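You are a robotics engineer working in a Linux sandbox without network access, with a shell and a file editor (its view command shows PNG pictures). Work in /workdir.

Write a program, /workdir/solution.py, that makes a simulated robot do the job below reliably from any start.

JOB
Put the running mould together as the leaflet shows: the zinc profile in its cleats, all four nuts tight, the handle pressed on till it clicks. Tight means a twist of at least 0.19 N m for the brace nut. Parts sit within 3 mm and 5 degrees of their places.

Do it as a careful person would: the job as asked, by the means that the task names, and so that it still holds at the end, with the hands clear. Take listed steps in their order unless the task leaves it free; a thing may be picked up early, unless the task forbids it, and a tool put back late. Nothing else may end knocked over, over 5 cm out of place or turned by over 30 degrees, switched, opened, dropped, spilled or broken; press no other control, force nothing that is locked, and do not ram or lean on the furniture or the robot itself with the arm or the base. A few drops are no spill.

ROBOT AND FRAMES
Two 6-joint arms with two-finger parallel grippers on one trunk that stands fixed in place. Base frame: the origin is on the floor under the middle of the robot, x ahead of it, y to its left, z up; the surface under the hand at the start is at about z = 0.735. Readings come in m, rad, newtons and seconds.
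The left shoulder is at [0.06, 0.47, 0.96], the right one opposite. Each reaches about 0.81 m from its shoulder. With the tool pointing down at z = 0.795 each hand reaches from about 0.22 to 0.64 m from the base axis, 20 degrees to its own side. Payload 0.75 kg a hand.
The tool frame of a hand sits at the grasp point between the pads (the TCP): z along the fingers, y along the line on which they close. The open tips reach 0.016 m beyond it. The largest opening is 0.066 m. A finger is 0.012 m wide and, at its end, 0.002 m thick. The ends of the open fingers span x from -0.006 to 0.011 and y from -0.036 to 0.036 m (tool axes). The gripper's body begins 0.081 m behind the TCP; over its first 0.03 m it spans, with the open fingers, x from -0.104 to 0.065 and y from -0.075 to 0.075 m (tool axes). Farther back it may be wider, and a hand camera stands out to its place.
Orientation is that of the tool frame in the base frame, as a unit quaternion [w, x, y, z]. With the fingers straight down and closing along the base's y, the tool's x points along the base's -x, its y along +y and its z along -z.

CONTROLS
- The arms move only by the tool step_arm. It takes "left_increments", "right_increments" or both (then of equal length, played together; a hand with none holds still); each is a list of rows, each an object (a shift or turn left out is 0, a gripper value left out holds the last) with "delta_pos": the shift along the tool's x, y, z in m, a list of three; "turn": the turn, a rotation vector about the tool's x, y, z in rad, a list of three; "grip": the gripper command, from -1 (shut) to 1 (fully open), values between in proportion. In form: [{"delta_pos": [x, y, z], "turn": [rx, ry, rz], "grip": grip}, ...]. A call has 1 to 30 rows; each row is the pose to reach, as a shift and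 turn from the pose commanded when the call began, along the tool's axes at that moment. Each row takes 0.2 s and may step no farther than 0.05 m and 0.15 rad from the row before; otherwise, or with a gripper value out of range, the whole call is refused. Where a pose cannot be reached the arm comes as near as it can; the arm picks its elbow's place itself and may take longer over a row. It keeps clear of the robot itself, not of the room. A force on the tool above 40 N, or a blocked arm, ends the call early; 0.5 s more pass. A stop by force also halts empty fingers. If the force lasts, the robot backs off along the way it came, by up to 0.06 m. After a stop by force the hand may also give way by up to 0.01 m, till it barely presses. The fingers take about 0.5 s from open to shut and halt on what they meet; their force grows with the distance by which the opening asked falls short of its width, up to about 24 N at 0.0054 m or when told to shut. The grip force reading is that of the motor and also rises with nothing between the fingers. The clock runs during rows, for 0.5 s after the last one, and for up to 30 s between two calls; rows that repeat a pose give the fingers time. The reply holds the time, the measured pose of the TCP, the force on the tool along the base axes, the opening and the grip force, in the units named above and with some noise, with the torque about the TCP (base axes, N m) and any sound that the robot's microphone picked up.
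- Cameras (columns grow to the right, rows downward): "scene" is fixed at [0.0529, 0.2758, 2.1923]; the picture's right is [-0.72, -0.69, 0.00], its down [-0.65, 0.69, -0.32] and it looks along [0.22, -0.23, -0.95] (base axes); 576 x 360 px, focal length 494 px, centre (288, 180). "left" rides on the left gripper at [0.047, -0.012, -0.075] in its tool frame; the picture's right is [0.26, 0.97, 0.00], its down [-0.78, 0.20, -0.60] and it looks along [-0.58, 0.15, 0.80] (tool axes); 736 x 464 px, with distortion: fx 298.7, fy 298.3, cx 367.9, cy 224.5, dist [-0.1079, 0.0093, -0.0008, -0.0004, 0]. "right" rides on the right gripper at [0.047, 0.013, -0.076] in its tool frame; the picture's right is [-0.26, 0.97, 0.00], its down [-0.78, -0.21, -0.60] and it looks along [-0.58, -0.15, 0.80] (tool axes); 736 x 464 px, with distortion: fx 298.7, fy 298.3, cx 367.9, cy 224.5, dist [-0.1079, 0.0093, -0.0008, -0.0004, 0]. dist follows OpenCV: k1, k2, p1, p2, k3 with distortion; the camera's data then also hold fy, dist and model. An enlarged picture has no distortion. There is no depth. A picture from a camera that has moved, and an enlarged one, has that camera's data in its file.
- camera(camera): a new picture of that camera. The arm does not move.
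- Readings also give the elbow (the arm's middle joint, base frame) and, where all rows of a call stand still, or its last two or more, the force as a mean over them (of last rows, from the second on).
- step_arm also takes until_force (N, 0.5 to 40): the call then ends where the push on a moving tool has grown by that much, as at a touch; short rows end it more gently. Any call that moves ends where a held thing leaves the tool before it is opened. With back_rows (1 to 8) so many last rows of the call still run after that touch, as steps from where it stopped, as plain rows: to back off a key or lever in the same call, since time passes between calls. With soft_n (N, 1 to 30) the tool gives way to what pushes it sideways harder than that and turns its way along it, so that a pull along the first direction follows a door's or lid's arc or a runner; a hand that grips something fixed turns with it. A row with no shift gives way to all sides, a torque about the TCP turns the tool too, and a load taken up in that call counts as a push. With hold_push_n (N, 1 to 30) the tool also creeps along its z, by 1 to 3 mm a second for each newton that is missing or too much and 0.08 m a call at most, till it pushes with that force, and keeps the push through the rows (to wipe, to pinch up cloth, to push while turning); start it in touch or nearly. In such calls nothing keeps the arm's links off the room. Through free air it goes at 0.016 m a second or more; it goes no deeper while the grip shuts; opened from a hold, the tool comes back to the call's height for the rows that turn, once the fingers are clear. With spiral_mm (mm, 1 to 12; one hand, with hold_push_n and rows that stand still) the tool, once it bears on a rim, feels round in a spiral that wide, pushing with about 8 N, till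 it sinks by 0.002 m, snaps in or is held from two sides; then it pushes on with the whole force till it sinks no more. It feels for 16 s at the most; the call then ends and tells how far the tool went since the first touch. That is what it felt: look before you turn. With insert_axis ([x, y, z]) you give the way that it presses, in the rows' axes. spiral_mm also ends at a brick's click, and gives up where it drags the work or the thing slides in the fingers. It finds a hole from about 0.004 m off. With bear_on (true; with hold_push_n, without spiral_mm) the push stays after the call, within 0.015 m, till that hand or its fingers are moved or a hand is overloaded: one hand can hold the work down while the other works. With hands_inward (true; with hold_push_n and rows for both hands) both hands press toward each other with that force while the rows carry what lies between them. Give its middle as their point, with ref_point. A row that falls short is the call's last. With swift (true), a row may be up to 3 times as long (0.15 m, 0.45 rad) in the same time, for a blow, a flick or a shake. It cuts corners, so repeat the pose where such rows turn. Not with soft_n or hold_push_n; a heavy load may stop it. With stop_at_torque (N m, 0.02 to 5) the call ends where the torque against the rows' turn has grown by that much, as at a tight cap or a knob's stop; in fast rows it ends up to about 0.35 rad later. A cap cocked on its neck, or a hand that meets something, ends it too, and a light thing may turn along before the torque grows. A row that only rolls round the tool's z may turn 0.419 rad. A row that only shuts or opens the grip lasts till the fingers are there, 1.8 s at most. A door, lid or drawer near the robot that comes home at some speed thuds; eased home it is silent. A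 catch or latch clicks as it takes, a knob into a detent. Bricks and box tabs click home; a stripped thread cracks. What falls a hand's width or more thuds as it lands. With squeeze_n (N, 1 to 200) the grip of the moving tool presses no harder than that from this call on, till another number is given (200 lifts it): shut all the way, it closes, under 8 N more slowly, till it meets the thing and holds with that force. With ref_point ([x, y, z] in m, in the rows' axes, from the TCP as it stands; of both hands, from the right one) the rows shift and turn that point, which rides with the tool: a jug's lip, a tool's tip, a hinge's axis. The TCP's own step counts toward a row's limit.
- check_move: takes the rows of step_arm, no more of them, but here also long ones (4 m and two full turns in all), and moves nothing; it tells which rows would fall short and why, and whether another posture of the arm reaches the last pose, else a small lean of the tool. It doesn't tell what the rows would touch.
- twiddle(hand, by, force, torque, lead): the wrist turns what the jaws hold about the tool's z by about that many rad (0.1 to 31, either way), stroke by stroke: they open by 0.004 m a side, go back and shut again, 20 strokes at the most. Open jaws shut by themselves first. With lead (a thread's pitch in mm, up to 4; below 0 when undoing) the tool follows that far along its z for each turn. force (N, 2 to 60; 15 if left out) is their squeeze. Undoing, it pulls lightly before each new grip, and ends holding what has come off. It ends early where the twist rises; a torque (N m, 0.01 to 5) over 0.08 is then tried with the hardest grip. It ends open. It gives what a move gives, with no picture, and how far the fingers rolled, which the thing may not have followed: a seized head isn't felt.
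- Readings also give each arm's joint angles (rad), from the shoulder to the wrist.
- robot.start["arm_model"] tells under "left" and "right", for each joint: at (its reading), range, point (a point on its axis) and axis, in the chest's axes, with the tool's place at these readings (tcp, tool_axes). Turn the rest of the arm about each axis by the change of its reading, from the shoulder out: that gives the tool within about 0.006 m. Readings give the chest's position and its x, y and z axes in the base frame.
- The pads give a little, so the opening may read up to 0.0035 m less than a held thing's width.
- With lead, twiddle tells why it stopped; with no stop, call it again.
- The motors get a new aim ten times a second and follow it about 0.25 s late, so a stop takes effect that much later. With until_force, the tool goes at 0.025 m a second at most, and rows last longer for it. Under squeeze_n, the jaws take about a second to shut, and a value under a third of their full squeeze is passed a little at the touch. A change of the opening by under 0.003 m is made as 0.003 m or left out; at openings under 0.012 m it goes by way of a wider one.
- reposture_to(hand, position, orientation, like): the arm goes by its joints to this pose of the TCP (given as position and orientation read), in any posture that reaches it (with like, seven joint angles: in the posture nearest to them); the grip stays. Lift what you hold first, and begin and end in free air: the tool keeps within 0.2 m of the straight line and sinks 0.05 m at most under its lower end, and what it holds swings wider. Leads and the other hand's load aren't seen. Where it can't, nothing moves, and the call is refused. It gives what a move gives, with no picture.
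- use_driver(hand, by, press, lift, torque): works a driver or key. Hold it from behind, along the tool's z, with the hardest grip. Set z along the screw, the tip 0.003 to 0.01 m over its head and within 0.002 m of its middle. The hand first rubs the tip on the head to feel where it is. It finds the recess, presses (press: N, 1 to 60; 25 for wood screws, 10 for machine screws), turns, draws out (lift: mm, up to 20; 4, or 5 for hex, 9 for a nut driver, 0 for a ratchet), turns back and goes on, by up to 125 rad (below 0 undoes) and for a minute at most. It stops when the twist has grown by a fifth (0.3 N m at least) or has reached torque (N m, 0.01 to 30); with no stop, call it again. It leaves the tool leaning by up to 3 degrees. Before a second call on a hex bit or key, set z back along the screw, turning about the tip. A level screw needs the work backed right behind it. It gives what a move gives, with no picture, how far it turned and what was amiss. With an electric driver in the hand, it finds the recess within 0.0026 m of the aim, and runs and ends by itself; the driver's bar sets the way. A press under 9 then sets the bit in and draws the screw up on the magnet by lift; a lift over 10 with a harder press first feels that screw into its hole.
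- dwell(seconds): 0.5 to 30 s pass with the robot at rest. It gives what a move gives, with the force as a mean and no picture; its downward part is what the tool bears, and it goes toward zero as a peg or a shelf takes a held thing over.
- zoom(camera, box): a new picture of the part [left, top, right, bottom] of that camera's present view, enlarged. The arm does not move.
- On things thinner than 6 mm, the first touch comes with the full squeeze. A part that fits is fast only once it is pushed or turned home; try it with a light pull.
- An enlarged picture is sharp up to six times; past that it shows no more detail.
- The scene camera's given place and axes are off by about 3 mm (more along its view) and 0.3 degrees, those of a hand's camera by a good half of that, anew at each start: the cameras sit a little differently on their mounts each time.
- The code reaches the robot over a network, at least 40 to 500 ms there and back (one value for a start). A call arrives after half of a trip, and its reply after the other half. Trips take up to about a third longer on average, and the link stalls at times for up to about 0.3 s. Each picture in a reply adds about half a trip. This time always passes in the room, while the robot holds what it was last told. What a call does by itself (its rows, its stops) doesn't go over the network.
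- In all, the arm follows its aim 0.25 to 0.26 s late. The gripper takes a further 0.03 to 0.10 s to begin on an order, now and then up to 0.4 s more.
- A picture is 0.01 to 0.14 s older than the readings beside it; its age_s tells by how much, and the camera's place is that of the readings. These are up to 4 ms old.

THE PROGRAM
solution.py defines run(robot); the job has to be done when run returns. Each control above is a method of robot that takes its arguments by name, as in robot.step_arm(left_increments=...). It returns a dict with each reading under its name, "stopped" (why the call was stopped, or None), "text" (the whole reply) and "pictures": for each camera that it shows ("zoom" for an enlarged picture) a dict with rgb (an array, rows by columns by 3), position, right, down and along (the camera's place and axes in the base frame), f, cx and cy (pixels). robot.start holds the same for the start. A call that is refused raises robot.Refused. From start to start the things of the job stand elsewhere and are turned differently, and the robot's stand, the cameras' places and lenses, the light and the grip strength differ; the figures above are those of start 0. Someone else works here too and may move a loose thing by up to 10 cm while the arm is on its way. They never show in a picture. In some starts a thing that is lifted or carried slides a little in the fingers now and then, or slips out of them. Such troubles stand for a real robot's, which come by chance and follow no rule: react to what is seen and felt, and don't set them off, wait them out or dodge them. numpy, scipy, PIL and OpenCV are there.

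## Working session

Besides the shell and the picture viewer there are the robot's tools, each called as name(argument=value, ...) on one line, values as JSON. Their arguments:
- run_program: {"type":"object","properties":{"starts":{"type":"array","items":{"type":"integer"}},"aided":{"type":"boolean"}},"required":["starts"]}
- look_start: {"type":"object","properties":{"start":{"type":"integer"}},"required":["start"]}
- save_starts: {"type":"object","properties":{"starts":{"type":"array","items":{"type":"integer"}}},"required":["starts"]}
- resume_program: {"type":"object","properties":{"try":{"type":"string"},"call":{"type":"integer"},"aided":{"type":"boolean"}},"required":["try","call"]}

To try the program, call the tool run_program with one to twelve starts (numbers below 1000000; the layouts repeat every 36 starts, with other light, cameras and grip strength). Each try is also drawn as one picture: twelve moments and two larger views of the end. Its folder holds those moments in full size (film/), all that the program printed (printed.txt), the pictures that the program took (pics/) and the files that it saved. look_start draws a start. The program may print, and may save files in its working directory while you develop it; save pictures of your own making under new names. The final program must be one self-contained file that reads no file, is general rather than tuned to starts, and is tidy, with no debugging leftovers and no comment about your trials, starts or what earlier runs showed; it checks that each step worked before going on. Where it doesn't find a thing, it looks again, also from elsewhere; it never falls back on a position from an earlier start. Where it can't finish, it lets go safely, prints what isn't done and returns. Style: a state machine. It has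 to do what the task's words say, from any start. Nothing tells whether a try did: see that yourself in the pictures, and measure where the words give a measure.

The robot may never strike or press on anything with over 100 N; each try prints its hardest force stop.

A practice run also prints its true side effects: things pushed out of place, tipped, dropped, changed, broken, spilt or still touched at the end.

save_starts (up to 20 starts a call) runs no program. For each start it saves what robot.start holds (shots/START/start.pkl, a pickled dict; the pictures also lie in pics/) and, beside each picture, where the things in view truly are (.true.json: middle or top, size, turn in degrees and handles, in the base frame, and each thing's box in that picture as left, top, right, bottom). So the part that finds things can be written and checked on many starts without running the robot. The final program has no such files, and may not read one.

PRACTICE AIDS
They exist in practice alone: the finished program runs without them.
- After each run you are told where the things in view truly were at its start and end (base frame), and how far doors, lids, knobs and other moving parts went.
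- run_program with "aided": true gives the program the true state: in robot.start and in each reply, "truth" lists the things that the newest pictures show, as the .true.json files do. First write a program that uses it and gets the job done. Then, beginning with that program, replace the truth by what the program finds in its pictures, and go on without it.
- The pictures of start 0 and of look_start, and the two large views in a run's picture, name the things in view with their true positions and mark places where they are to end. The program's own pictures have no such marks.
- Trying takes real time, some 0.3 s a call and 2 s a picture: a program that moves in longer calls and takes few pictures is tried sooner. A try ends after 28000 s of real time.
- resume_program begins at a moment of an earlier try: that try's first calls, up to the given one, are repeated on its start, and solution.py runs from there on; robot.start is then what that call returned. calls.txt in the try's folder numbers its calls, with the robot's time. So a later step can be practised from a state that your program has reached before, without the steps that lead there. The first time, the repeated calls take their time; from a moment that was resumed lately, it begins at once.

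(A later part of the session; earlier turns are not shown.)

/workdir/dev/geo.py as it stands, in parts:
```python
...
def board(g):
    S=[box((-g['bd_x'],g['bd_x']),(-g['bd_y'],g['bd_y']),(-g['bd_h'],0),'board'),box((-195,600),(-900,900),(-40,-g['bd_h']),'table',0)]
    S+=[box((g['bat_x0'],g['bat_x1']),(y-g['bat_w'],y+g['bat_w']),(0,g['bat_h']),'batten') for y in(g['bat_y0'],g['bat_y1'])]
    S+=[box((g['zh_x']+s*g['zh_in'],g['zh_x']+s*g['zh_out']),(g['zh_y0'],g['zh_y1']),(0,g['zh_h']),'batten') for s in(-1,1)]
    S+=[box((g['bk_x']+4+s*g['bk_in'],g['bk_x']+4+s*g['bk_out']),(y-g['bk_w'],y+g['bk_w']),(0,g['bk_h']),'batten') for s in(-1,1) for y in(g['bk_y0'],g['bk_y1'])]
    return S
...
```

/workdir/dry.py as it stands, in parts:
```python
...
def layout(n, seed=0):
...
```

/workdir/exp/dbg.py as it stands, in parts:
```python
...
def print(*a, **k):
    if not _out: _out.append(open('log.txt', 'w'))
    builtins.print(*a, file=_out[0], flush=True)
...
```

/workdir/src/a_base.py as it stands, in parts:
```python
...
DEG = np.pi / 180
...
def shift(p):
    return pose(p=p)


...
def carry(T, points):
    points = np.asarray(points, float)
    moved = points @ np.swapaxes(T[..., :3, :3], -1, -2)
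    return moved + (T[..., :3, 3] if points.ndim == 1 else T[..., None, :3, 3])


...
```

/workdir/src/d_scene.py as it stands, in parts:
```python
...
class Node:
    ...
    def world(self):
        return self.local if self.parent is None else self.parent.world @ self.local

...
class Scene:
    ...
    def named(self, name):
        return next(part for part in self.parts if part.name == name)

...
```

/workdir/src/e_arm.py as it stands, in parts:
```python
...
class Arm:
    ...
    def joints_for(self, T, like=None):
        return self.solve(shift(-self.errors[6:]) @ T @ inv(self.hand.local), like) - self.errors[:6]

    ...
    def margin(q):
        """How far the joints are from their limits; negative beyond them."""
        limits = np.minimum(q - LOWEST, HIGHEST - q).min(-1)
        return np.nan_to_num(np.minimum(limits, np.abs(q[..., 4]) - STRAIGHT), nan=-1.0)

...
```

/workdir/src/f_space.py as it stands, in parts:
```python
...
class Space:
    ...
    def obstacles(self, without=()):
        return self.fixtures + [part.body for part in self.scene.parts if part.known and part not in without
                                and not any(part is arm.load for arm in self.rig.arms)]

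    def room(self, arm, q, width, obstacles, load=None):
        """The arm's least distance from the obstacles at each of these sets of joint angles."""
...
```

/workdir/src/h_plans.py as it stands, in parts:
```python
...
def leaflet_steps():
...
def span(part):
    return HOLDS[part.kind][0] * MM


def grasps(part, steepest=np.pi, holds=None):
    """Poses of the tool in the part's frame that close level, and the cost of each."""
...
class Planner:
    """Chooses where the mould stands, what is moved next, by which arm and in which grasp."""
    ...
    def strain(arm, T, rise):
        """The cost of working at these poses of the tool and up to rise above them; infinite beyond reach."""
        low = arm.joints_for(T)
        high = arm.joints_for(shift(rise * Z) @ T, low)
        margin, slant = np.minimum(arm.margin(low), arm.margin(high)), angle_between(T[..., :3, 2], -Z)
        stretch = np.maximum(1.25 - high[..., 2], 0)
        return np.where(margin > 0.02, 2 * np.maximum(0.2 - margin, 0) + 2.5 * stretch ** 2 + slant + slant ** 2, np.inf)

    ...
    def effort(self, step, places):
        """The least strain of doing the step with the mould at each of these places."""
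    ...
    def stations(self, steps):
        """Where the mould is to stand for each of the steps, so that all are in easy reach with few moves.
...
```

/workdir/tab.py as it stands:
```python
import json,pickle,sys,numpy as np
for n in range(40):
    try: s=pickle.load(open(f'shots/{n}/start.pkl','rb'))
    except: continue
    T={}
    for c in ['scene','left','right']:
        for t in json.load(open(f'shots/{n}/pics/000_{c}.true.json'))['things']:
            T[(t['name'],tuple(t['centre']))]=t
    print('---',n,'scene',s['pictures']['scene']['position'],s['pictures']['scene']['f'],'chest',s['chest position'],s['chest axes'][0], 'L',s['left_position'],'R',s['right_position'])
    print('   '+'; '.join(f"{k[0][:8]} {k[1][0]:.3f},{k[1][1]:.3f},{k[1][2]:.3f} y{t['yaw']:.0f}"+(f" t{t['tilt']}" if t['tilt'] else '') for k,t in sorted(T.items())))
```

```bash
cd /workdir && cat rp.py | head -50; ls runs | tail -12; ls shots/5/pics; python tab.py 2>/dev/null | head -30
```

```text
import glob,pickle,sys,time,json
for f in sorted(glob.glob('/workdir/src/*.py')): exec(compile(open(f).read(),f,'exec'))
_p=print; _ab=Scene.absorb
exec(open('/workdir/exp/dbg.py').read())
print=_p; Scene.absorb=_ab
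class Fake:
    def __init__(s,start): s.start=start
def grid(ims,cols,out,sc=1):
    H=max(i.shape[0] for i in ims);W=max(i.shape[1] for i in ims)
    ims=[cv2.copyMakeBorder(i,0,H-i.shape[0],0,W-i.shape[1],0) for i in ims]
    while len(ims)%cols: ims.append(np.zeros_like(ims[0]))
    M=np.vstack([np.hstack(ims[k:k+cols]) for k in range(0,len(ims),cols)])
    if sc!=1: M=cv2.resize(M,None,fx=sc,fy=sc,interpolation=cv2.INTER_AREA)
    cv2.imwrite(out,M)
def replay(run):
    """yields (scene, rig, space, eyes, call name, picture) for every picture of a logged run; board found on the first"""
    L=pickle.load(open(f'/workdir/runs/{run}/log.pkl','rb'))
    scene,rig,space,eyes=make(Fake(L[0][2]))
    scene.things={}
    for name,kw,o in L:
        for t in o.get('truth') or []: scene.things[tuple(t['centre'])]=t
    for name,(x,y,z,yaw) in START_PLACES.items():
        part=next(p for p in scene.parts if p.name==name)
        part.attach(eyes.board,shift(np.array([x,y,z])*MM)@spin(Z,yaw*DEG),sigmas((2,2,.05),(.03,1 if name=='zinc' else .03,1.5))); part.known=True
    for name,kw,o in L[1:]:
        for arm in rig.arms:
            if arm.side+'_position' in o: arm.read(o)
        if name in('camera','zoom'):
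            arm=rig.left if kw['camera']=='left' else rig.right
            pic=Picture(o['pictures']['zoom' if name=='zoom' else arm.side],arm)
            if not eyes.board.known: eyes.find_board(pic)
            yield scene,rig,space,eyes,name,pic
RUNS=[f'012_start{k}' for k in (3,5,16,28,32,35)]
def dataset(run,DATA=[]):
    """scene with the board at (0,0,.744), pinned pictures, true small things"""
    if not DATA: DATA.append(pickle.load(open('/workdir/data.pkl','rb')))
    D,things,P=DATA[0][run]
    scene,rig,space,eyes=make(Fake(pickle.load(open('/workdir/shots/0/start.pkl','rb'))))
    B=shift((0,0,BOARD_TOP)); eyes.board.attach(None,B,sigmas(.01,.001)); eyes.board.known=True
    for p in scene.parts[1:]:
        if p.name in P: p.attach(eyes.board,P[p.name],sigmas(.01,.001)); p.known=True
    pics=[]
    for d in D:
        pic=Picture.__new__(Picture); pic.__dict__.update({k:d[k] for k in('rgb','size','focal','centre','lens')})
        pic.arm=rig.left if d['side']=='left' else rig.right; pic.anchor=eyes.board; pic.mount=d['fixed']; pic.blurred={}; pic.name=d['name']
        pic.blockers=[b for T,F in zip(d['tools'],d['fore']) for b in [(FINGERS[s],B@T@shift(s*.033*Y)) for s in(-1,1)]+[(PALM,B@T),([FOREARM],B@F)]]
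        pics.append(pic)
    small=[dict(t,at=t['rel']+B[:3,3]) for t in things if t['name'] in('pillar','brace nut','red handle','leaflet')]
    return scene,rig,space,eyes,pics,small
013_start0
014_start0
015_start0
016_start0
017_start0
018_start0
019_start0
020_start0
021_start0
022_start0
023_start0
024_start0
000_left.json
000_left.png
000_left.true.json
000_right.json
000_right.png
000_right.true.json
000_scene.json
000_scene.png
000_scene.true.json
--- 0 scene [0.0529 0.2758 2.1923] 494.5 chest [0.0, 0.0001, 0.9598] [1.0, -0.0002, 0.0] L [0.3158, 0.1611, 1.0465] R [0.3617, -0.2101, 1.0248]
   brace nu 0.231,-0.480,0.752 y125; brace nu 0.335,0.403,0.752 y45; brace nu 0.435,0.391,0.752 y-119; brace nu 0.491,-0.201,0.752 y-119; leaflet 0.742,-0.078,0.868 y-93; long bra 0.495,0.260,0.757 y-89; pillar 0.286,0.266,0.774 y-19; pillar 0.566,0.154,0.774 y8; red hand 0.358,-0.350,0.758 y2 t81; running  0.400,-0.040,0.749 y-90; short br 0.435,0.260,0.757 y-92; slipper 0.395,0.030,0.797 y-90; stock 0.486,-0.360,0.797 y-90; zinc pro 0.406,-0.335,0.795 y-90 t2
--- 1 scene [ 0.2398 -0.3035  1.7857] 330.2 chest [0.0, -0.0001, 0.9599] [1.0, -0.0002, 0.0] L [0.3713, 0.1927, 1.0091] R [0.3245, -0.1416, 0.9943]
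   brace nu 0.241,0.240,0.752 y-131; brace nu 0.244,-0.220,0.752 y-131; brace nu 0.381,-0.177,0.752 y117; brace nu 0.550,0.151,0.752 y-117; leaflet 0.735,-0.049,0.868 y-82; long bra 0.495,0.260,0.757 y-89; pillar 0.351,0.357,0.774 y-117; pillar 0.551,0.276,0.774 y-49; red hand 0.429,-0.228,0.758 y103 t81; running  0.400,-0.040,0.749 y-90; short br 0.435,0.260,0.757 y-92; slipper 0.395,0.030,0.797 y-90; stock 0.486,-0.360,0.797 y-90; zinc pro 0.406,-0.335,0.795 y-90 t2
--- 2 scene [-0.0369  0.2898  2.1512] 494.5 chest [-0.0001, -0.0, 0.9599] [1.0, -0.0002, 0.0] L [0.3518, 0.2254, 1.0656] R [0.2849, -0.0528, 1.0408]
   brace nu 0.233,0.231,0.752 y64; brace nu 0.261,0.086,0.752 y92; brace nu 0.316,-0.096,0.752 y157; brace nu 0.324,-0.018,0.752 y96; leaflet 0.714,0.167,0.868 y-96; long bra 0.495,0.410,0.757 y-89; pillar 0.288,0.243,0.774 y-34; pillar 0.545,0.383,0.774 y-79; red hand 0.404,-0.055,0.758 y170 t81; running  0.400,0.110,0.749 y-90; short br 0.435,0.410,0.757 y-92; slipper 0.395,0.180,0.797 y-90; stock 0.486,-0.210,0.797 y-90; zinc pro 0.406,-0.185,0.795 y-90 t2
--- 3 scene [ 0.1467 -0.1591  1.8052] 376.3 chest [0.0001, -0.0001, 0.9599] [1.0, 0.0, 0.0] L [0.4391, 0.3049, 0.9867] R [0.3508, -0.0445, 0.9845]
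   brace nu 0.260,0.406,0.746 y-86 t42; brace nu 0.402,-0.253,0.752 y-152; brace nu 0.425,0.341,0.752 y102; brace nu 0.516,0.006,0.752 y-11; leaflet 0.770,0.107,0.868 y-94; long bra 0.545,0.410,0.757 y-89; pillar 0.354,0.370,0.774 y66; pillar 0.583,0.299,0.774 y-14; red hand 0.364,-0.204,0.758 y170 t81; running  0.450,0.110,0.749 y-90; short br 0.485,0.410,0.757 y-92; slipper 0.445,0.180,0.797 y-90; stock 0.536,-0.210,0.797 y-90; zinc pro 0.456,-0.185,0.795 y-90 t2
--- 4 scene [-0.0469 -0.7361  1.9286] 494.5 chest [-0.0001, -0.0003, 0.9599] [1.0, -0.0002, 0.0] L [0.3264, 0.1374, 1.02] R [0.2663, -0.1152, 1.0857]
   brace nu 0.237,-0.333,0.752 y-88; brace nu 0.306,0.188,0.752 y67; brace nu 0.409,-0.147,0.752 y49; brace nu 0.419,0.429,0.752 y180; long bra 0.495,0.310,0.757 y-89; pillar 0.222,0.174,0.774 y136; pillar 0.343,0.437,0.774 y60; red hand 0.342,-0.284,0.758 y-112 t81; running  0.400,0.010,0.749 y-90; short br 0.435,0.310,0.757 y-92; slipper 0.395,0.080,0.797 y-90; stock 0.486,-0.310,0.797 y-90; zinc pro 0.406,-0.285,0.795 y-90 t2
--- 5 scene [0.305  0.3443 1.8142] 364.6 chest [0.0, -0.0001, 0.9599] [1.0, -0.0002, 0.0] L [0.3174, 0.157, 1.0614] R [0.4013, -0.1165, 0.9615]
   brace nu 0.361,0.225,0.747 y-154 t55; brace nu 0.478,0.503,0.752 y39; brace nu 0.517,-0.105,0.752 y58; long bra 0.645,0.410,0.757 y-89; pillar 0.430,0.286,0.774 y123; pillar 0.532,0.276,0.774 y-36; red hand 0.456,-0.145,0.758 y-105 t81; running  0.550,0.110,0.749 y-90; short br 0.585,0.410,0.757 y-92; slipper 0.545,0.180,0.797 y-90; stock 0.636,-0.210,0.797 y-90; zinc pro 0.556,-0.185,0.795 y-90 t2
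--- 6 scene [ 0.1164 -0.2796  1.7677] 444.6 chest [-0.0, -0.0001, 0.96] [1.0, -0.0002, 0.0] L [0.3267, 0.1378, 1.011] R [0.3296, -0.1285, 1.0417]
   brace nu 0.246,0.282,0.752 y71; brace nu 0.384,-0.124,0.752 y-58; brace nu 0.487,0.277,0.752 y-16; brace nu 0.497,-0.352,0.752 y81; leaflet 0.701,0.020,0.868 y-82; long bra 0.445,0.310,0.757 y-89; pillar 0.306,0.178,0.774 y154; pillar 0.328,0.273,0.774 y103; red hand 0.301,-0.200,0.758 y-174 t81; running  0.350,0.010,0.749 y-90; short br 0.385,0.310,0.757 y-92; slipper 0.345,0.080,0.797 y-90; stock 0.436,-0.310,0.797 y-90; zinc pro 0.356,-0.285,0.795 y-90 t2
--- 7 scene [ 0.2208 -0.2686  1.8454] 427.8 chest [-0.0, -0.0, 0.9599] [1.0, -0.0002, 0.0] L [0.3241, 0.1421, 1.0419] R [0.2617, -0.1249, 1.0915]
   brace nu 0.317,0.370,0.752 y-134; brace nu 0.330,-0.215,0.752 y-178; brace nu 0.384,-0.184,0.752 y123; brace nu 0.481,0.126,0.752 y-66; long bra 0.545,0.260,0.757 y-89; pillar 0.324,0.138,0.774 y75; pillar 0.426,0.181,0.774 y-3; red hand 0.500,-0.175,0.758 y114 t81; running  0.450,-0.040,0.749 y-90; short br 0.485,0.260,0.757 y-92; slipper 0.445,0.030,0.797 y-90; stock 0.536,-0.360,0.797 y-90; zinc pro 0.456,-0.335,0.795 y-90 t2
--- 8 scene [ 0.0198 -0.2098  1.7961] 442.6 chest [0.0, -0.0, 0.9601] [1.0, 0.0, 0.0] L [0.3356, 0.1131, 1.011] R [0.3144, -0.1636, 1.0831]
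   brace nu 0.270,-0.181,0.752 y18; brace nu 0.353,0.385,0.752 y-63; brace nu 0.368,-0.224,0.752 y-46; brace nu 0.520,0.105,0.752 y162; long bra 0.495,0.260,0.757 y-89; pillar 0.229,0.331,0.774 y-166; pillar 0.623,0.205,0.745 y87 t90; red hand 0.449,-0.172,0.758 y20 t81; running  0.400,-0.040,0.749 y-90; short br 0.435,0.260,0.757 y-92; slipper 0.395,0.030,0.797 y-90; stock 0.486,-0.360,0.797 y-90; zinc pro 0.406,-0.335,0.795 y-90 t2
--- 9 scene [ 0.0856 -0.3619  2.1379] 494.5 chest [-0.0001, -0.0001, 0.96] [1.0, -0.0002, 0.0] L [0.2643, 0.1198, 1.0867] R [0.3315, -0.1245, 1.0536]
   brace nu 0.293,-0.139,0.752 y93; brace nu 0.333,0.154,0.752 y65; brace nu 0.392,0.188,0.752 y-131; brace nu 0.403,-0.184,0.752 y138; long bra 0.545,0.260,0.757 y-89; pillar 0.413,0.386,0.774 y55; pillar 0.587,0.166,0.774 y131; red hand 0.408,-0.367,0.758 y-112 t81; running  0.450,-0.040,0.749 y-90; short br 0.485,0.260,0.757 y-92; slipper 0.445,0.030,0.797 y-90; stock 0.536,-0.360,0.797 y-90; zinc pro 0.456,-0.335,0.795 y-90 t2
--- 10 scene [0.1204 0.0259 1.8428] 418.4 chest [0.0001, -0.0, 0.9599] [1.0, -0.0002, 0.0] L [0.2725, 0.1008, 1.0793] R [0.3502, -0.2285, 1.0756]
   brace nu 0.320,0.191,0.752 y177; brace nu 0.323,-0.232,0.752 y1; brace nu 0.330,-0.516,0.752 y150; brace nu 0.380,0.342,0.752 y-48; long bra 0.495,0.210,0.757 y-89; pillar 0.232,0.187,0.774 y110; pillar 0.316,0.088,0.774 y-165; red hand 0.374,-0.252,0.758 y57 t81; running  0.400,-0.090,0.749 y-90; short br 0.435,0.210,0.757 y-92; slipper 0.395,-0.020,0.797 y-90; stock 0.486,-0.410,0.797 y-90; zinc pro 0.406,-0.385,0.795 y-90 t2
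--- 11 scene [ 0.1753 -0.3424  1.8387] 365.0 chest [0.0003, 0.0001, 0.9599] [1.0, -0.0002, 0.0] L [0.3234, 0.1436, 1.0135] R [0.3227, -0.1463, 1.0075]
   brace nu 0.297,-0.104,0.752 y80; brace nu 0.340,-0.293,0.752 y-167; brace nu 0.458,-0.147,0.752 y74; brace nu 0.488,0.341,0.752 y8; long bra 0.545,0.210,0.757 y-89; pillar 0.355,0.355,0.774 y90; pillar 0.475,0.096,0.774 y-161; red hand 0.546,-0.252,0.758 y-17 t81; running  0.450,-0.090,0.749 y-90; short br 0.485,0.210,0.757 y-92; slipper 0.445,-0.020,0.797 y-90; stock 0.536,-0.410,0.797 y-90; zinc pro 0.456,-0.385,0.795 y-90 t2
--- 12 scene [0.2881 0.1882 1.896 ] 418.8 chest [-0.0001, -0.0001, 0.96] [1.0, -0.0002, 0.0] L [0.3587, 0.215, 1.0465] R [0.3475, -0.0678, 1.017]
   brace nu 0.368,0.068,0.752 y-170; brace nu 0.462,0.502,0.752 y40; brace nu 0.463,-0.159,0.752 y63; brace nu 0.649,-0.287,0.752 y178; long bra 0.595,0.360,0.757 y-89; pillar 0.387,0.193,0.774 y167; pillar 0.412,0.431,0.774 y-76; red hand 0.449,-0.073,0.758 y-17 t81; running  0.500,0.060,0.749 y-90; short br 0.535,0.360,0.757 y-92; slipper 0.495,0.130,0.797 y-90; stock 0.586,-0.260,0.797 y-90; zinc pro 0.506,-0.235,0.795 y-90 t2
--- 13 scene [ 0.1216 -0.2863  2.0966] 463.9 chest [-0.0, 0.0001, 0.9599] [1.0, -0.0002, 0.0] L [0.4681, 0.312, 0.9986] R [0.3328, -0.121, 1.0373]
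   brace nu 0.406,-0.359,0.752 y-170; brace nu 0.418,0.189,0.752 y37; brace nu 0.487,0.441,0.752 y131; brace nu 0.542,-0.310,0.752 y174; leaflet 0.810,0.137,0.868 y-87; long bra 0.595,0.360,0.757 y-89; pillar 0.648,0.283,0.774 y78; pillar 0.673,0.357,0.774 y-72; red hand 0.473,-0.073,0.758 y-70 t81; running  0.500,0.060,0.749 y-90; short br 0.535,0.360,0.757 y-92; slipper 0.495,0.130,0.797 y-90; stock 0.586,-0.260,0.797 y-90; zinc pro 0.506,-0.235,0.795 y-90 t2
--- 14 scene [ 0.1573 -0.0478  1.8577] 456.9 chest [-0.0, -0.0, 0.96] [1.0, -0.0002, 0.0] L [0.4011, 0.3419, 1.0203] R [0.3532, -0.0022, 0.9595]
   brace nu 0.256,0.202,0.752 y39; brace nu 0.354,0.495,0.752 y-177; brace nu 0.359,-0.151,0.752 y8; brace nu 0.359,0.017,0.752 y-137; leaflet 0.715,-0.010,0.868 y-94; long bra 0.495,0.360,0.757 y-89; pillar 0.237,0.255,0.774 y37; pillar 0.295,0.437,0.774 y131; red hand 0.426,-0.104,0.758 y-40 t81; running  0.400,0.060,0.749 y-90; short br 0.435,0.360,0.757 y-92; slipper 0.395,0.130,0.797 y-90; stock 0.486,-0.260,0.797 y-90; zinc pro 0.406,-0.235,0.795 y-90 t2
```

View /workdir/shots/5/pics/000_scene.png

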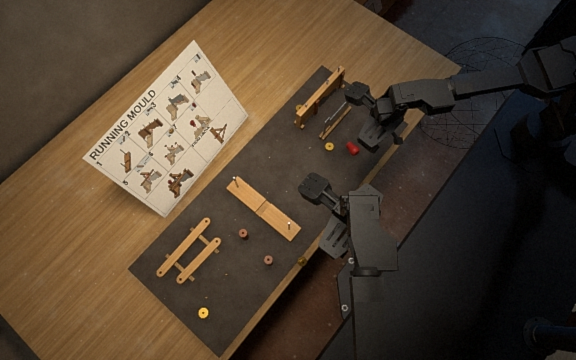

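```bash
cd /workdir && cat > t2.py <<'E'
from dry import *
import sys
n=int(sys.argv[1])
scene,rig,space,eyes,b=layout(n); pl=Planner(rig,scene,space,eyes); steps=leaflet_steps()
np.set_printoptions(precision=1,linewidth=220)
ys=np.arange(-0.2,0.225,0.03)
for x in (-.07,-.03):
    places=shift(carry(eyes.board.world,np.c_[0*ys+x,ys,0*ys]))
    print('x',x,'y',places[:,1,3]*1000)
    for s in steps: print('%-8s'%s.part[:8],pl.effort(s,places))
    for part,holds in ((pl.stock,DRAG_HOLD),(pl.slipper,None)):
        G,cost=grasps(part,46*DEG,holds); G=G[cost==0]
        for arm in rig.arms: print('hold',part.name,arm.side,pl.strain(arm,places@G[:,None],.03).min(0))
print([ (s.part,(T[:2,3]*1000).round()) for s,T in zip(steps,pl.stations(steps))])
E
python t2.py 5; python t2.py 33
```

```text
x -0.07 y [-90. -60. -30.  -0.  30.  60.  90. 120. 150. 180. 210. 240. 270. 300. 330.]
stock    [inf inf inf inf inf inf inf inf inf inf inf inf inf inf inf]
zinc     [0.3 0.3 0.4 0.5 0.7 0.9 1.3 1.8 2.4 3.1 inf inf inf inf inf]
pillar   [inf inf inf inf inf inf inf inf inf inf 1.  0.5 0.2 0.1 0.1]
pillar   [0.  0.  0.1 0.5 0.1 0.  0.  0.  0.  0.  0.  0.  0.  0.  0. ]
long bra [inf inf inf inf inf inf inf inf inf inf inf inf inf inf inf]
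short br [inf inf inf inf inf inf inf inf inf 1.1 0.4 0.2 0.1 0.  0. ]
nut      [inf inf inf inf inf inf inf inf inf inf 1.4 0.6 0.3 0.2 0.1]
nut      [0.  0.  0.2 0.6 0.2 0.  0.  0.  0.  0.  0.  0.  0.  0.  0. ]
nut      [0.  0.  0.1 0.4 1.3 inf inf inf inf 0.8 0.3 0.1 0.  0.  0. ]
nut      [0.  0.  0.  0.  0.1 0.4 1.5 inf inf inf inf 0.8 0.3 0.1 0. ]
handle   [0.9 inf inf inf inf inf 0.5 0.2 0.  0.  0.  0.  0.  0.  0. ]
hold stock left [2.  1.5 1.  0.7 0.5 0.3 0.1 0.  0.  0.  0.  0.  0.  0.  0. ]
hold stock right [0.4 0.7 0.9 1.3 1.9 inf inf inf inf inf inf inf inf inf inf]
hold slipper left [inf inf inf inf 1.6 1.1 0.7 0.5 0.3 0.2 0.  0.  0.  0.  0. ]
hold slipper right [0.7 1.1 1.6 inf inf inf inf inf inf inf inf inf inf inf inf]
x -0.03 y [-90. -60. -30.  -0.  30.  60.  90. 120. 150. 180. 210. 240. 270. 300. 330.]
stock    [inf inf inf inf inf inf inf inf inf inf inf inf inf inf inf]
zinc     [0.4 0.5 0.6 0.9 1.2 1.6 2.1 2.8 3.6 inf inf inf inf inf inf]
pillar   [inf inf inf inf inf inf inf inf inf inf inf inf inf 1.3 0.8]
pillar   [0.  0.1 0.5 inf 0.5 0.1 0.  0.  0.  0.  0.  0.  0.  0.  0. ]
long bra [inf inf inf inf inf inf inf inf inf inf inf inf inf inf inf]
short br [inf inf inf inf inf inf inf inf inf inf 2.2 1.1 0.5 0.3 0.1]
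nut      [inf inf inf inf inf inf inf inf inf inf inf inf inf inf 1.1]
nut      [0.  0.2 0.6 inf 0.6 0.2 0.  0.  0.  0.  0.  0.  0.  0.  0. ]
nut      [0.1 0.3 0.8 inf inf inf inf inf inf inf inf 0.5 0.2 0.1 0. ]
nut      [0.  0.  0.1 0.3 0.9 inf inf inf inf inf inf inf inf 0.5 0.2]
handle   [inf inf inf inf inf inf inf 1.2 0.4 0.2 0.  0.  0.  0.  0. ]
hold stock left [inf inf 1.8 1.3 0.9 0.7 0.5 0.3 0.1 0.  0.  0.  0.  0.  0. ]
hold stock right [0.9 1.2 1.7 2.2 inf inf inf inf inf inf inf inf inf inf inf]
hold slipper left [inf inf inf inf inf 1.7 1.2 0.9 0.6 0.4 0.3 0.2 0.2 0.1 0. ]
hold slipper right [1.2 1.7 inf inf inf inf inf inf inf inf inf inf inf inf inf]
[('stock', array([480., 105.])), ('zinc', array([480., 105.])), ('pillar', array([480., 300.])), ('pillar', array([480., 300.])), ('long brace', array([480., 300.])), ('short brace', array([480., 300.])), ('nut', array([480., 300.])), ('nut', array([480., 300.])), ('nut', array([480., 300.])), ('nut', array([480., 300.])), ('handle', array([480., 300.]))]
x -0.07 y [-290. -260. -230. -200. -170. -140. -110.  -80.  -50.  -20.   10.   40.   70.  100.  130.]
stock    [0.  0.  0.  0.  0.  0.  0.  0.  0.  0.1 0.2 0.5 0.9 1.4 2.1]
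zinc     [0.  0.  0.  0.  0.  0.  0.  0.  0.  0.  0.  0.1 0.4 0.8 1.2]
pillar   [0.  0.  0.  0.1 0.3 0.7 inf inf inf inf inf inf inf inf 1. ]
pillar   [0. 0. 0. 0. 0. 0. 0. 0. 0. 0. 0. 0. 0. 0. 0.]
long bra [inf inf inf inf inf inf inf 3.4 2.6 2.1 1.7 1.5 1.4 1.3 1.3]
short br [inf inf inf inf inf inf inf inf inf inf inf inf inf inf 0.8]
nut      [0.  0.  0.  0.1 0.4 0.9 inf inf inf inf inf inf inf inf 1.3]
nut      [0.  0.  0.  0.  0.  0.  0.  0.  0.  0.  0.1 0.  0.  0.  0. ]
nut      [0.  0.  0.  0.  0.  0.  0.  0.  0.  0.  0.1 0.3 1.  inf 1. ]
nut      [0.  0.  0.  0.  0.  0.  0.  0.  0.  0.  0.  0.  0.1 0.3 1.1]
handle   [0.  0.  0.  0.  0.  0.  0.  0.2 0.6 inf inf 0.5 0.2 0.  0. ]
hold stock left [inf inf inf inf inf 2.  1.5 1.  0.7 0.5 0.3 0.1 0.  0.  0. ]
hold stock right [0.  0.  0.  0.  0.  0.  0.  0.2 0.4 0.6 0.9 1.2 1.7 inf inf]
hold slipper left [inf inf inf inf inf inf inf inf inf inf 1.2 0.8 0.4 0.2 0.1]
hold slipper right [0.  0.  0.  0.  0.  0.  0.2 0.4 0.7 1.1 1.9 inf inf inf inf]
x -0.03 y [-290. -260. -230. -200. -170. -140. -110.  -80.  -50.  -20.   10.   40.   70.  100.  130.]
stock    [0.  0.  0.  0.  0.  0.  0.  0.  0.1 0.3 0.7 1.1 1.6 2.2 3. ]
zinc     [0.  0.  0.  0.  0.  0.  0.  0.  0.  0.  0.2 0.5 0.9 1.3 1.8]
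pillar   [0.1 0.2 0.4 0.8 inf inf inf inf inf inf inf inf inf inf inf]
pillar   [0.  0.  0.  0.  0.  0.  0.  0.  0.  0.1 0.2 0.  0.  0.  0. ]
long bra [inf inf inf inf inf inf inf 4.  3.1 2.5 2.1 1.7 1.5 1.4 1.3]
short br [inf inf inf inf inf inf inf inf inf inf inf inf inf inf inf]
nut      [0.1 0.3 0.5 1.1 inf inf inf inf inf inf inf inf inf inf inf]
nut      [0.  0.  0.  0.  0.  0.  0.  0.  0.  0.2 0.3 0.1 0.  0.  0. ]
nut      [0.  0.  0.  0.  0.  0.  0.  0.  0.  0.1 0.4 1.3 inf inf inf]
nut      [0.  0.  0.  0.  0.  0.  0.  0.  0.  0.  0.  0.1 0.4 1.4 inf]
handle   [0.  0.  0.  0.  0.  0.1 0.3 0.8 inf inf inf inf 0.8 0.3 0.1]
hold stock left [inf inf inf inf inf inf 2.2 1.6 1.2 0.8 0.6 0.4 0.2 0.  0. ]
hold stock right [0.  0.  0.  0.  0.  0.1 0.2 0.4 0.7 0.9 1.3 1.8 inf inf inf]
hold slipper left [inf inf inf inf inf inf inf inf inf inf inf 1.2 0.8 0.5 0.3]
hold slipper right [0.  0.  0.  0.  0.2 0.3 0.4 0.7 1.1 1.6 inf inf inf inf inf]
[('stock', array([494., -20.])), ('zinc', array([494., -20.])), ('pillar', array([494., -20.])), ('pillar', array([494., -20.])), ('long brace', array([494., -20.])), ('short brace', array([494., -20.])), ('nut', array([494., -80.])), ('nut', array([ 494., -110.])), ('nut', array([ 494., -110.])), ('nut', array([ 494., -110.])), ('handle', array([ 494., -110.]))]
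```

```bash
cd /workdir && cat > t2.py <<'E'
from dry import *
import sys
n=int(sys.argv[1])
scene,rig,space,eyes,b=layout(n); pl=Planner(rig,scene,space,eyes); steps=leaflet_steps()
np.set_printoptions(precision=2,linewidth=220)
print([j['range'] for j in rig.robot.start['arm_model']['right']['joints']] if 'joints' in rig.robot.start['arm_model']['right'] else rig.robot.start['arm_model']['right'])
for name,arm in (('stock',rig.right),('long brace',rig.left)):
    part=scene.named(name); print(part.place)
    G,cost=grasps(part,76*DEG); G=G[cost==0]
    T=part.world@G; q=arm.joints_for(T)
    print(np.c_[T[:,:3,2],q,arm.margin(q),pl.strain(arm,T,.035),space.room(arm,np.nan_to_num(q),span(part)+.016,space.obstacles())*1000][np.isfinite(q[:,0])])
E
python t2.py 5
```

```text
{'at': [0.80355, 0.50091, 0.0, 1.18106, -0.0007, 1.47341, 0.80093], 'range': [[-3.05433, 3.05433], [-1.81514, 1.22173], [0.0, 0.0], [0.03491, 3.10669], [-3.05433, 3.05433], [-1.8326, 2.19911], [-3.05433, 3.05433]], 'point': [[0.06, -0.47, -0.0481], [0.06, -0.47, 0.0], [0.06, -0.47, 0.0], [0.1963, -0.3287, 0.2345], [0.3343, -0.1856, 0.2123], [0.4032, -0.1141, 0.2012], [0.4023, -0.1152, 0.0965]], 'axis': [[0.0, 0.0, 1.0], [-0.7198, 0.6942, 0.0], [0.0, 0.0, 0.0], [-0.7198, 0.6942, 0.0], [0.6899, 0.7154, -0.1111], [-0.7199, 0.6941, -0.0006], [-0.0092, -0.0105, -0.9999]], 'slides': [False, False, False, False, False, False, False], 'tcp': [0.4015, -0.1162, 0.0015], 'tool_axes': [[-1.0, -0.0017, 0.0085], [-0.0018, 0.9999, -0.0104], [-0.0084, -0.0105, -0.9999]]}
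[ 0.64 -0.14  0.74]
[[  0.     0.5   -0.87   0.27   1.22   0.39   0.51   1.4   -1.35  -0.16    inf  -2.6 ]
 [  0.     0.61  -0.79   0.24   1.17   0.55   0.66   1.31  -1.47  -0.07    inf  -7.09]
 [  0.     0.71  -0.71   0.2    1.16   0.63   0.81   1.28  -1.58  -0.06    inf -13.75]
 [  0.     0.79  -0.61   0.17   1.17   0.68   0.96   1.27  -1.69  -0.07    inf -14.  ]
 [  0.     0.87  -0.5    0.15   1.2    0.69   1.1    1.29  -1.79  -0.1     inf -14.  ]
 [  0.     0.92  -0.38   0.13   1.24   0.69   1.24   1.33  -1.86  -0.14    inf -14.  ]
 [  0.     0.97  -0.26   0.11   1.3    0.65   1.37   1.37  -1.92  -0.2     inf -14.  ]
 [ -0.     0.97  -0.26   0.11   1.32   0.64   1.37   1.37   1.22  -0.22    inf -16.58]
 [ -0.     0.92  -0.38   0.12   1.25   0.68   1.24   1.33   1.27  -0.15    inf -13.96]
 [ -0.     0.87  -0.5    0.14   1.21   0.69   1.1    1.29   1.35  -0.11    inf -11.89]
 [ -0.     0.79  -0.61   0.17   1.17   0.68   0.96   1.27   1.44  -0.07    inf -11.54]
 [ -0.     0.71  -0.71   0.2    1.16   0.64   0.81   1.27   1.54  -0.06    inf  -8.3 ]
 [ -0.     0.61  -0.79   0.23   1.16   0.57   0.66   1.3    1.66  -0.06    inf   0.55]
 [ -0.     0.5   -0.87   0.27   1.2    0.43   0.51   1.38   1.77  -0.12    inf   4.25]]
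[0.64 0.41 0.75]
[[  0.02  -0.87  -0.5   -0.21   1.44   0.41   1.02   1.59   1.24  -0.34    inf -30.23]
 [  0.01  -0.79  -0.61  -0.18   1.33   0.55   0.9    1.51   1.23  -0.23    inf -18.84]
 [  0.01  -0.71  -0.71  -0.15   1.25   0.63   0.78   1.44   1.25  -0.15    inf  -3.67]
 [  0.01  -0.61  -0.79  -0.12   1.2    0.69   0.66   1.38   1.3   -0.1     inf   3.  ]
 [  0.01  -0.5   -0.87  -0.08   1.15   0.72   0.54   1.34   1.36  -0.05    inf   3.07]
 [  0.01  -0.38  -0.92  -0.04   1.12   0.74   0.41   1.31   1.44  -0.02    inf   3.31]
 [  0.    -0.26  -0.97   0.01   1.11   0.74   0.27   1.3    1.52  -0.01    inf   3.72]
 [  0.    -0.13  -0.99   0.05   1.11   0.73   0.14   1.3    1.6   -0.01    inf   4.29]
 [ -0.     0.    -1.     0.1    1.12   0.69  -0.     1.33   1.69  -0.02    inf   5.  ]
 [ -0.     0.13  -0.99   0.14   1.15   0.64  -0.13   1.38   1.76  -0.05    inf   4.22]
 [ -0.     0.26  -0.97   0.19   1.19   0.56  -0.26   1.44   1.82  -0.09    inf   3.59]
 [ -0.01   0.38  -0.92   0.23   1.27   0.43  -0.38   1.54   1.85  -0.17    inf   3.12]
 [ -0.01   0.38  -0.92   0.24   1.29   0.39  -0.38   1.56  -1.29  -0.19    inf   3.31]
 [ -0.     0.26  -0.97   0.2    1.21   0.54  -0.26   1.45  -1.32  -0.11    inf   3.72]
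 [ -0.     0.13  -0.99   0.15   1.15   0.63  -0.13   1.38  -1.38  -0.05    inf   4.29]
 [  0.    -0.    -1.     0.11   1.12   0.69   0.     1.33  -1.45  -0.02    inf   5.  ]
 [  0.    -0.13  -0.99   0.06   1.11   0.72   0.14   1.31  -1.53  -0.01    inf   4.22]
 [  0.    -0.26  -0.97   0.01   1.11   0.74   0.27   1.3   -1.61  -0.01    inf   3.59]
 [  0.01  -0.38  -0.92  -0.03   1.12   0.74   0.41   1.31  -1.7   -0.02    inf   3.12]
 [  0.01  -0.5   -0.87  -0.07   1.15   0.73   0.54   1.34  -1.77  -0.05    inf   2.82]
 [  0.01  -0.61  -0.79  -0.11   1.19   0.7    0.67   1.38  -1.84  -0.09    inf   2.7 ]
 [  0.01  -0.71  -0.71  -0.15   1.24   0.64   0.79   1.44  -1.89  -0.14    inf  -0.45]
 [  0.01  -0.79  -0.61  -0.18   1.32   0.57   0.9    1.51  -1.91  -0.22    inf  -9.96]
 [  0.02  -0.87  -0.5   -0.2    1.41   0.44   1.02   1.58  -1.91  -0.31    inf -20.62]]
```

```bash
cd /workdir && grep -v "^  [a-z]" runs/019_start0/log.txt | cut -c1-170 | head -60; grep "pic" runs/020_start0/log.txt | cut -c1-190 | head -24; ls runs/024_start0; cat runs/024_start0/printed.txt | head
```

```text
===== pillar 2
0.010304073307317387 left 0.0
   pic 1 l f298 0.3s board:1.00 slipper:0.95 leaflet:1.00 longbra:0.97 shortbr:1.00 pillar2:0.93 pillar1:0.98 nut4:0.88
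   pic 2 l f298 0.2s board:1.00 slipper:0.93 leaflet:1.00 longbra:0.86 shortbr:0.99 pillar2:0.94 pillar1:1.00 nut4:0.77
   pic 3 l f298 0.2s board:1.00 slipper:0.97 leaflet:1.00 longbra:0.93 shortbr:0.99 pillar2:0.90 pillar1:0.99 nut4:0.82 nut2:0.60
   width 20.7 vs plan [-0.11  0.02  0.1  -0.18 -0.04  0.18]
   pic 4 r f298 0.2s board:0.99 leaflet:1.00 stock:0.85 slipper:0.72 zinc:0.98 longbra:0.77 shortbr:0.95 pillar2:0.97 pillar1:0.94 nut4:0.85 nut2:0.71
   pic 5 r f1617 0.2s board:1.00 slipper:0.59 pillar2:1.00 nut4:0.83
   pic 6 l f298 0.1s board:0.97 slipper:0.86 stock:0.84 zinc:0.90 pillar2:0.95 nut1:0.89
   pic 7 r f1601 0.1s board:1.00 slipper:0.58 pillar2:1.00 nut4:0.85
   pic 8 l f298 0.1s board:0.93 slipper:0.84 stock:0.85 zinc:0.93 pillar2:0.92 nut1:0.70
   pic 9 r f1601 0.1s board:1.00 slipper:0.58 pillar2:1.00 nut4:0.82
   pic 10 l f298 0.1s board:0.93 slipper:0.88 stock:0.88 zinc:0.95 pillar2:0.96
   pic 11 r f1606 0.1s board:1.00 slipper:0.56 pillar2:1.00 nut4:0.82
   pic 12 l f298 0.1s board:0.94 slipper:0.90 stock:0.88 zinc:0.95 pillar2:0.98
   pic 13 r f1606 0.1s board:1.00 slipper:0.54 pillar2:1.00 nut4:0.82
   pic 14 l f298 0.1s board:0.95 slipper:0.85 stock:0.87 zinc:0.95 pillar2:0.97
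   pic 15 r f1608 0.1s board:1.00 slipper:0.54 pillar2:1.00 nut4:0.85
   pic 16 l f298 0.1s board:0.96 slipper:0.88 stock:0.88 zinc:0.96 pillar2:0.96
   pic 17 r f1608 0.1s board:1.00 slipper:0.56 pillar2:1.00 nut4:0.85
   pic 18 l f298 0.1s board:0.95 slipper:0.88 stock:0.88 zinc:0.96 pillar2:0.95
   pic 19 r f1608 0.1s board:1.00 slipper:0.54 pillar2:1.00 nut4:0.78
   pic 20 l f298 0.2s board:0.95 slipper:0.88 stock:0.89 zinc:0.95 pillar2:0.97
   pic 21 r f1608 0.2s board:1.00 slipper:0.57 pillar2:1.00 nut4:0.83
   pic 22 l f298 0.1s board:0.95 slipper:0.87 stock:0.87 zinc:0.96 pillar2:0.96
   pic 23 r f1610 0.1s board:1.00 slipper:0.54 pillar2:1.00 nut4:0.84
   pic 24 l f298 0.1s board:0.95 slipper:0.90 stock:0.86 zinc:0.94 pillar2:0.97
   pic 25 r f1610 0.1s board:1.00 slipper:0.56 pillar2:1.00 nut4:0.84
   pic 26 l f298 0.1s board:0.95 slipper:0.88 stock:0.86 zinc:0.95 pillar2:0.99
   pic 27 r f1610 0.1s board:1.00 slipper:0.58 pillar2:1.00 nut4:0.85
   pic 28 l f298 0.1s board:0.95 slipper:0.87 stock:0.87 zinc:0.93 pillar2:0.94
   pic 29 r f1610 0.2s board:1.00 slipper:1.00 pillar2:0.91 nut4:0.85
   pic 30 l f298 0.2s board:0.95 slipper:0.90 stock:0.91 zinc:0.95 pillar2:0.95
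   pic 31 r f1610 0.1s board:0.98 pillar2:0.88 nut4:0.73
   pic 32 l f298 0.1s board:0.98 slipper:0.96 stock:0.90 zinc:0.95 pillar2:0.86
   pic 33 r f1631 0.1s board:0.79 pillar2:0.84
   pic 34 l f298 0.4s board:0.94 slipper:0.95 stock:0.94 zinc:0.95 pillar2:0.85 handle:0.89
   pic 35 r f1613 0.1s board:0.72 pillar2:0.76
   pic 36 l f298 0.2s board:0.96 slipper:0.95 stock:0.91 zinc:0.94 pillar2:0.79 handle:0.93
   pic 37 r f777 0.3s board:0.98 stock:0.89 slipper:0.88 zinc:0.98 longbra:0.86 shortbr:0.98 pillar2:0.97 nut4:0.67 nut2:0.83
   free [ 0.63 -0.83 -0.45]
CHECKPOINT pillar 2 266
===== pillar 1
0.8071939254311273 left 14.999999999999995
   pic 38 l f298 0.1s board:1.00 leaflet:0.91 pillar1:0.93
   pic 39 l f298 0.0s board:1.00 leaflet:0.99 pillar1:0.94
   pic 40 l f298 0.1s board:1.00 leaflet:0.97 pillar1:0.89
   width 20.7 vs plan [-0.09  0.58 -2.26 -0.14  0.12  0.12]
   pic 41 r f298 0.1s board:0.98 leaflet:1.00 stock:0.92 slipper:0.79 longbra:0.80 shortbr:0.96 pillar1:1.00 nut4:0.92 nut2:0.92
   pic 42 r f1615 0.2s board:0.98 slipper:0.79 longbra:0.99 shortbr:1.00 pillar1:1.00
   pic 43 l f298 0.1s board:1.00 slipper:0.77 leaflet:0.88 longbra:0.80 pillar1:0.97 shortbr:0.98 nut2:0.78
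   pic 44 r f1613 0.1s board:0.86 slipper:0.77 longbra:1.00 shortbr:1.00 pillar1:1.00
   pic 45 l f298 0.1s board:0.97 slipper:0.81 leaflet:0.97 longbra:0.85 pillar1:0.96 shortbr:0.97 nut2:0.78
   pic 46 r f1633 0.2s board:0.98 slipper:0.81 longbra:0.99 shortbr:1.00 pillar1:1.00
   pic 47 l f298 0.1s board:0.98 slipper:0.89 leaflet:0.98 longbra:0.87 shortbr:0.97 pillar1:0.97 nut2:0.78
   pic 48 r f1615 0.1s board:0.98 slipper:0.80 longbra:0.99 shortbr:1.00 pillar1:1.00
   pic 49 l f298 0.2s board:0.95 slipper:0.91 leaflet:0.98 longbra:0.85 shortbr:0.98 pillar1:0.94 nut2:0.80
   pic 50 r f1615 0.1s board:0.98 slipper:0.79 longbra:0.99 shortbr:1.00 pillar1:1.00
   pic 51 l f298 0.1s board:0.97 slipper:0.89 leaflet:1.00 longbra:0.87 shortbr:0.98 pillar1:0.94 nut2:0.75
   pic 52 r f1613 0.1s board:0.89 slipper:0.81 longbra:1.00 shortbr:1.00 pillar1:1.00
   pic 1 l f298 0.1s board:0.98 nut4:0.69 nut2:0.87
   pic 2 l f298 0.1s board:0.99 nut4:0.72 nut2:0.85
   pic 3 l f298 0.1s board:0.98 nut4:0.91 nut2:0.74
   pic 4 r f298 0.2s board:0.99 leaflet:1.00 stock:0.85 longbra:0.96 slipper:0.70 zinc:0.97 shortbr:0.82 pillar2:1.00 pillar1:0.97 nut4:0.77 nut2:0.70
   pic 5 r f1599 0.2s board:1.00 longbra:0.97 slipper:0.80 pillar2:1.00 nut4:0.91
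   pic 6 l f298 0.2s board:0.97 slipper:0.89 stock:0.81 longbra:0.92 shortbr:0.96 zinc:0.93 pillar2:0.73 nut4:0.63
  approach 439 pic 6 pre [-0.94 -0.37 40.13] seen [-1.18 -0.5  39.78] turn [-1.01  2.26  0.01] q3 1.73 f [-1.9  4.2  0.2]
   pic 7 r f1601 0.3s board:1.00 longbra:0.97 slipper:0.80 pillar2:1.00 nut4:0.88
   pic 8 l f298 0.2s board:1.00 slipper:0.99 stock:0.84 longbra:0.95 shortbr:1.00 zinc:0.94 pillar2:0.77 nut4:0.54
  line_up  442 pic 8 pre [-0.15 -0.83 19.88] seen [-0.28 -0.91 19.97] turn [-0.24  0.49 -0.12] q3 1.76 f [ 1.6 -1.1  3.1]
   pic 9 r f1610 0.2s board:0.99 longbra:0.97 slipper:0.68 pillar2:1.00 nut4:0.89
   pic 10 l f298 0.3s board:0.99 slipper:1.00 stock:0.87 longbra:0.94 shortbr:0.99 zinc:0.95 pillar2:0.80 nut4:0.71
  line_up  450 pic 10 pre [ 1.09 -0.48 15.43] seen [ 1.18 -0.46 15.61] turn [-0.45 -0.12 -0.07] q3 1.77 f [ 4.9 -8.6 -1. ]
   pic 11 r f1610 0.1s board:0.99 longbra:0.98 slipper:0.73 pillar2:1.00 nut4:0.91
   pic 12 l f298 0.2s board:1.00 slipper:0.99 stock:0.84 longbra:0.94 shortbr:0.99 zinc:0.96 pillar2:0.80 nut4:0.59
  line_up  455 pic 12 pre [-0.04 -0.35 15.1 ] seen [-0.04 -0.26 15.18] turn [-0.51 -0.16 -0.08] q3 1.78 f [ 4.1 -8.1 -2.3]
   pic 13 r f1610 0.1s board:1.00 longbra:0.98 slipper:0.72 pillar2:1.00 nut4:0.89
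   pic 14 l f298 0.2s board:0.98 slipper:0.99 stock:0.84 longbra:0.92 shortbr:1.00 zinc:0.97 pillar2:0.78 nut4:0.76
  enter    458 pic 14 pre [ 0.02  0.02 15.07] seen [ 0.05  0.19 15.19] turn [-0.6  -0.42 -0.09] q3 1.78 f [ 2.4 -6.3 -1.4]
   pic 15 r f1613 0.1s board:1.00 longbra:0.99 slipper:0.66 pillar2:1.00 nut4:0.92
   pic 16 l f298 0.2s board:1.00 slipper:0.99 stock:0.84 longbra:0.96 shortbr:1.00 zinc:0.96 pillar2:0.85 nut4:0.84
  enter    461 pic 16 pre [-1.39  2.35 11.75] seen [-1.43  2.45 11.42] turn [-0.32 -0.22  0.37] q3 1.79 f [ 0.2 -0.7  6.3]
   pic 17 r f1613 0.2s board:1.00 longbra:0.99 slipper:0.65 pillar2:1.00 nut4:0.92
   pic 18 l f298 0.2s board:0.99 slipper:0.99 stock:0.83 longbra:0.95 shortbr:1.00 zinc:0.95 pillar2:0.80 nut4:0.84
calls.txt
cp597.pkl
film
film.png
log.txt
o001.jpg
o002.jpg
o003.jpg
o004.jpg
o005.jpg
o006.jpg
o007.jpg
o008.jpg
o009.jpg
o010.jpg
o011.jpg
o012.jpg
o013.jpg
o014.jpg
o015.jpg
o016.jpg
o017.jpg
o018.jpg
o019.jpg
o020.jpg
o021.jpg
o022.jpg
o023.jpg
o024.jpg
o025.jpg
o026.jpg
o027.jpg
pics
printed.txt
solution.py
```

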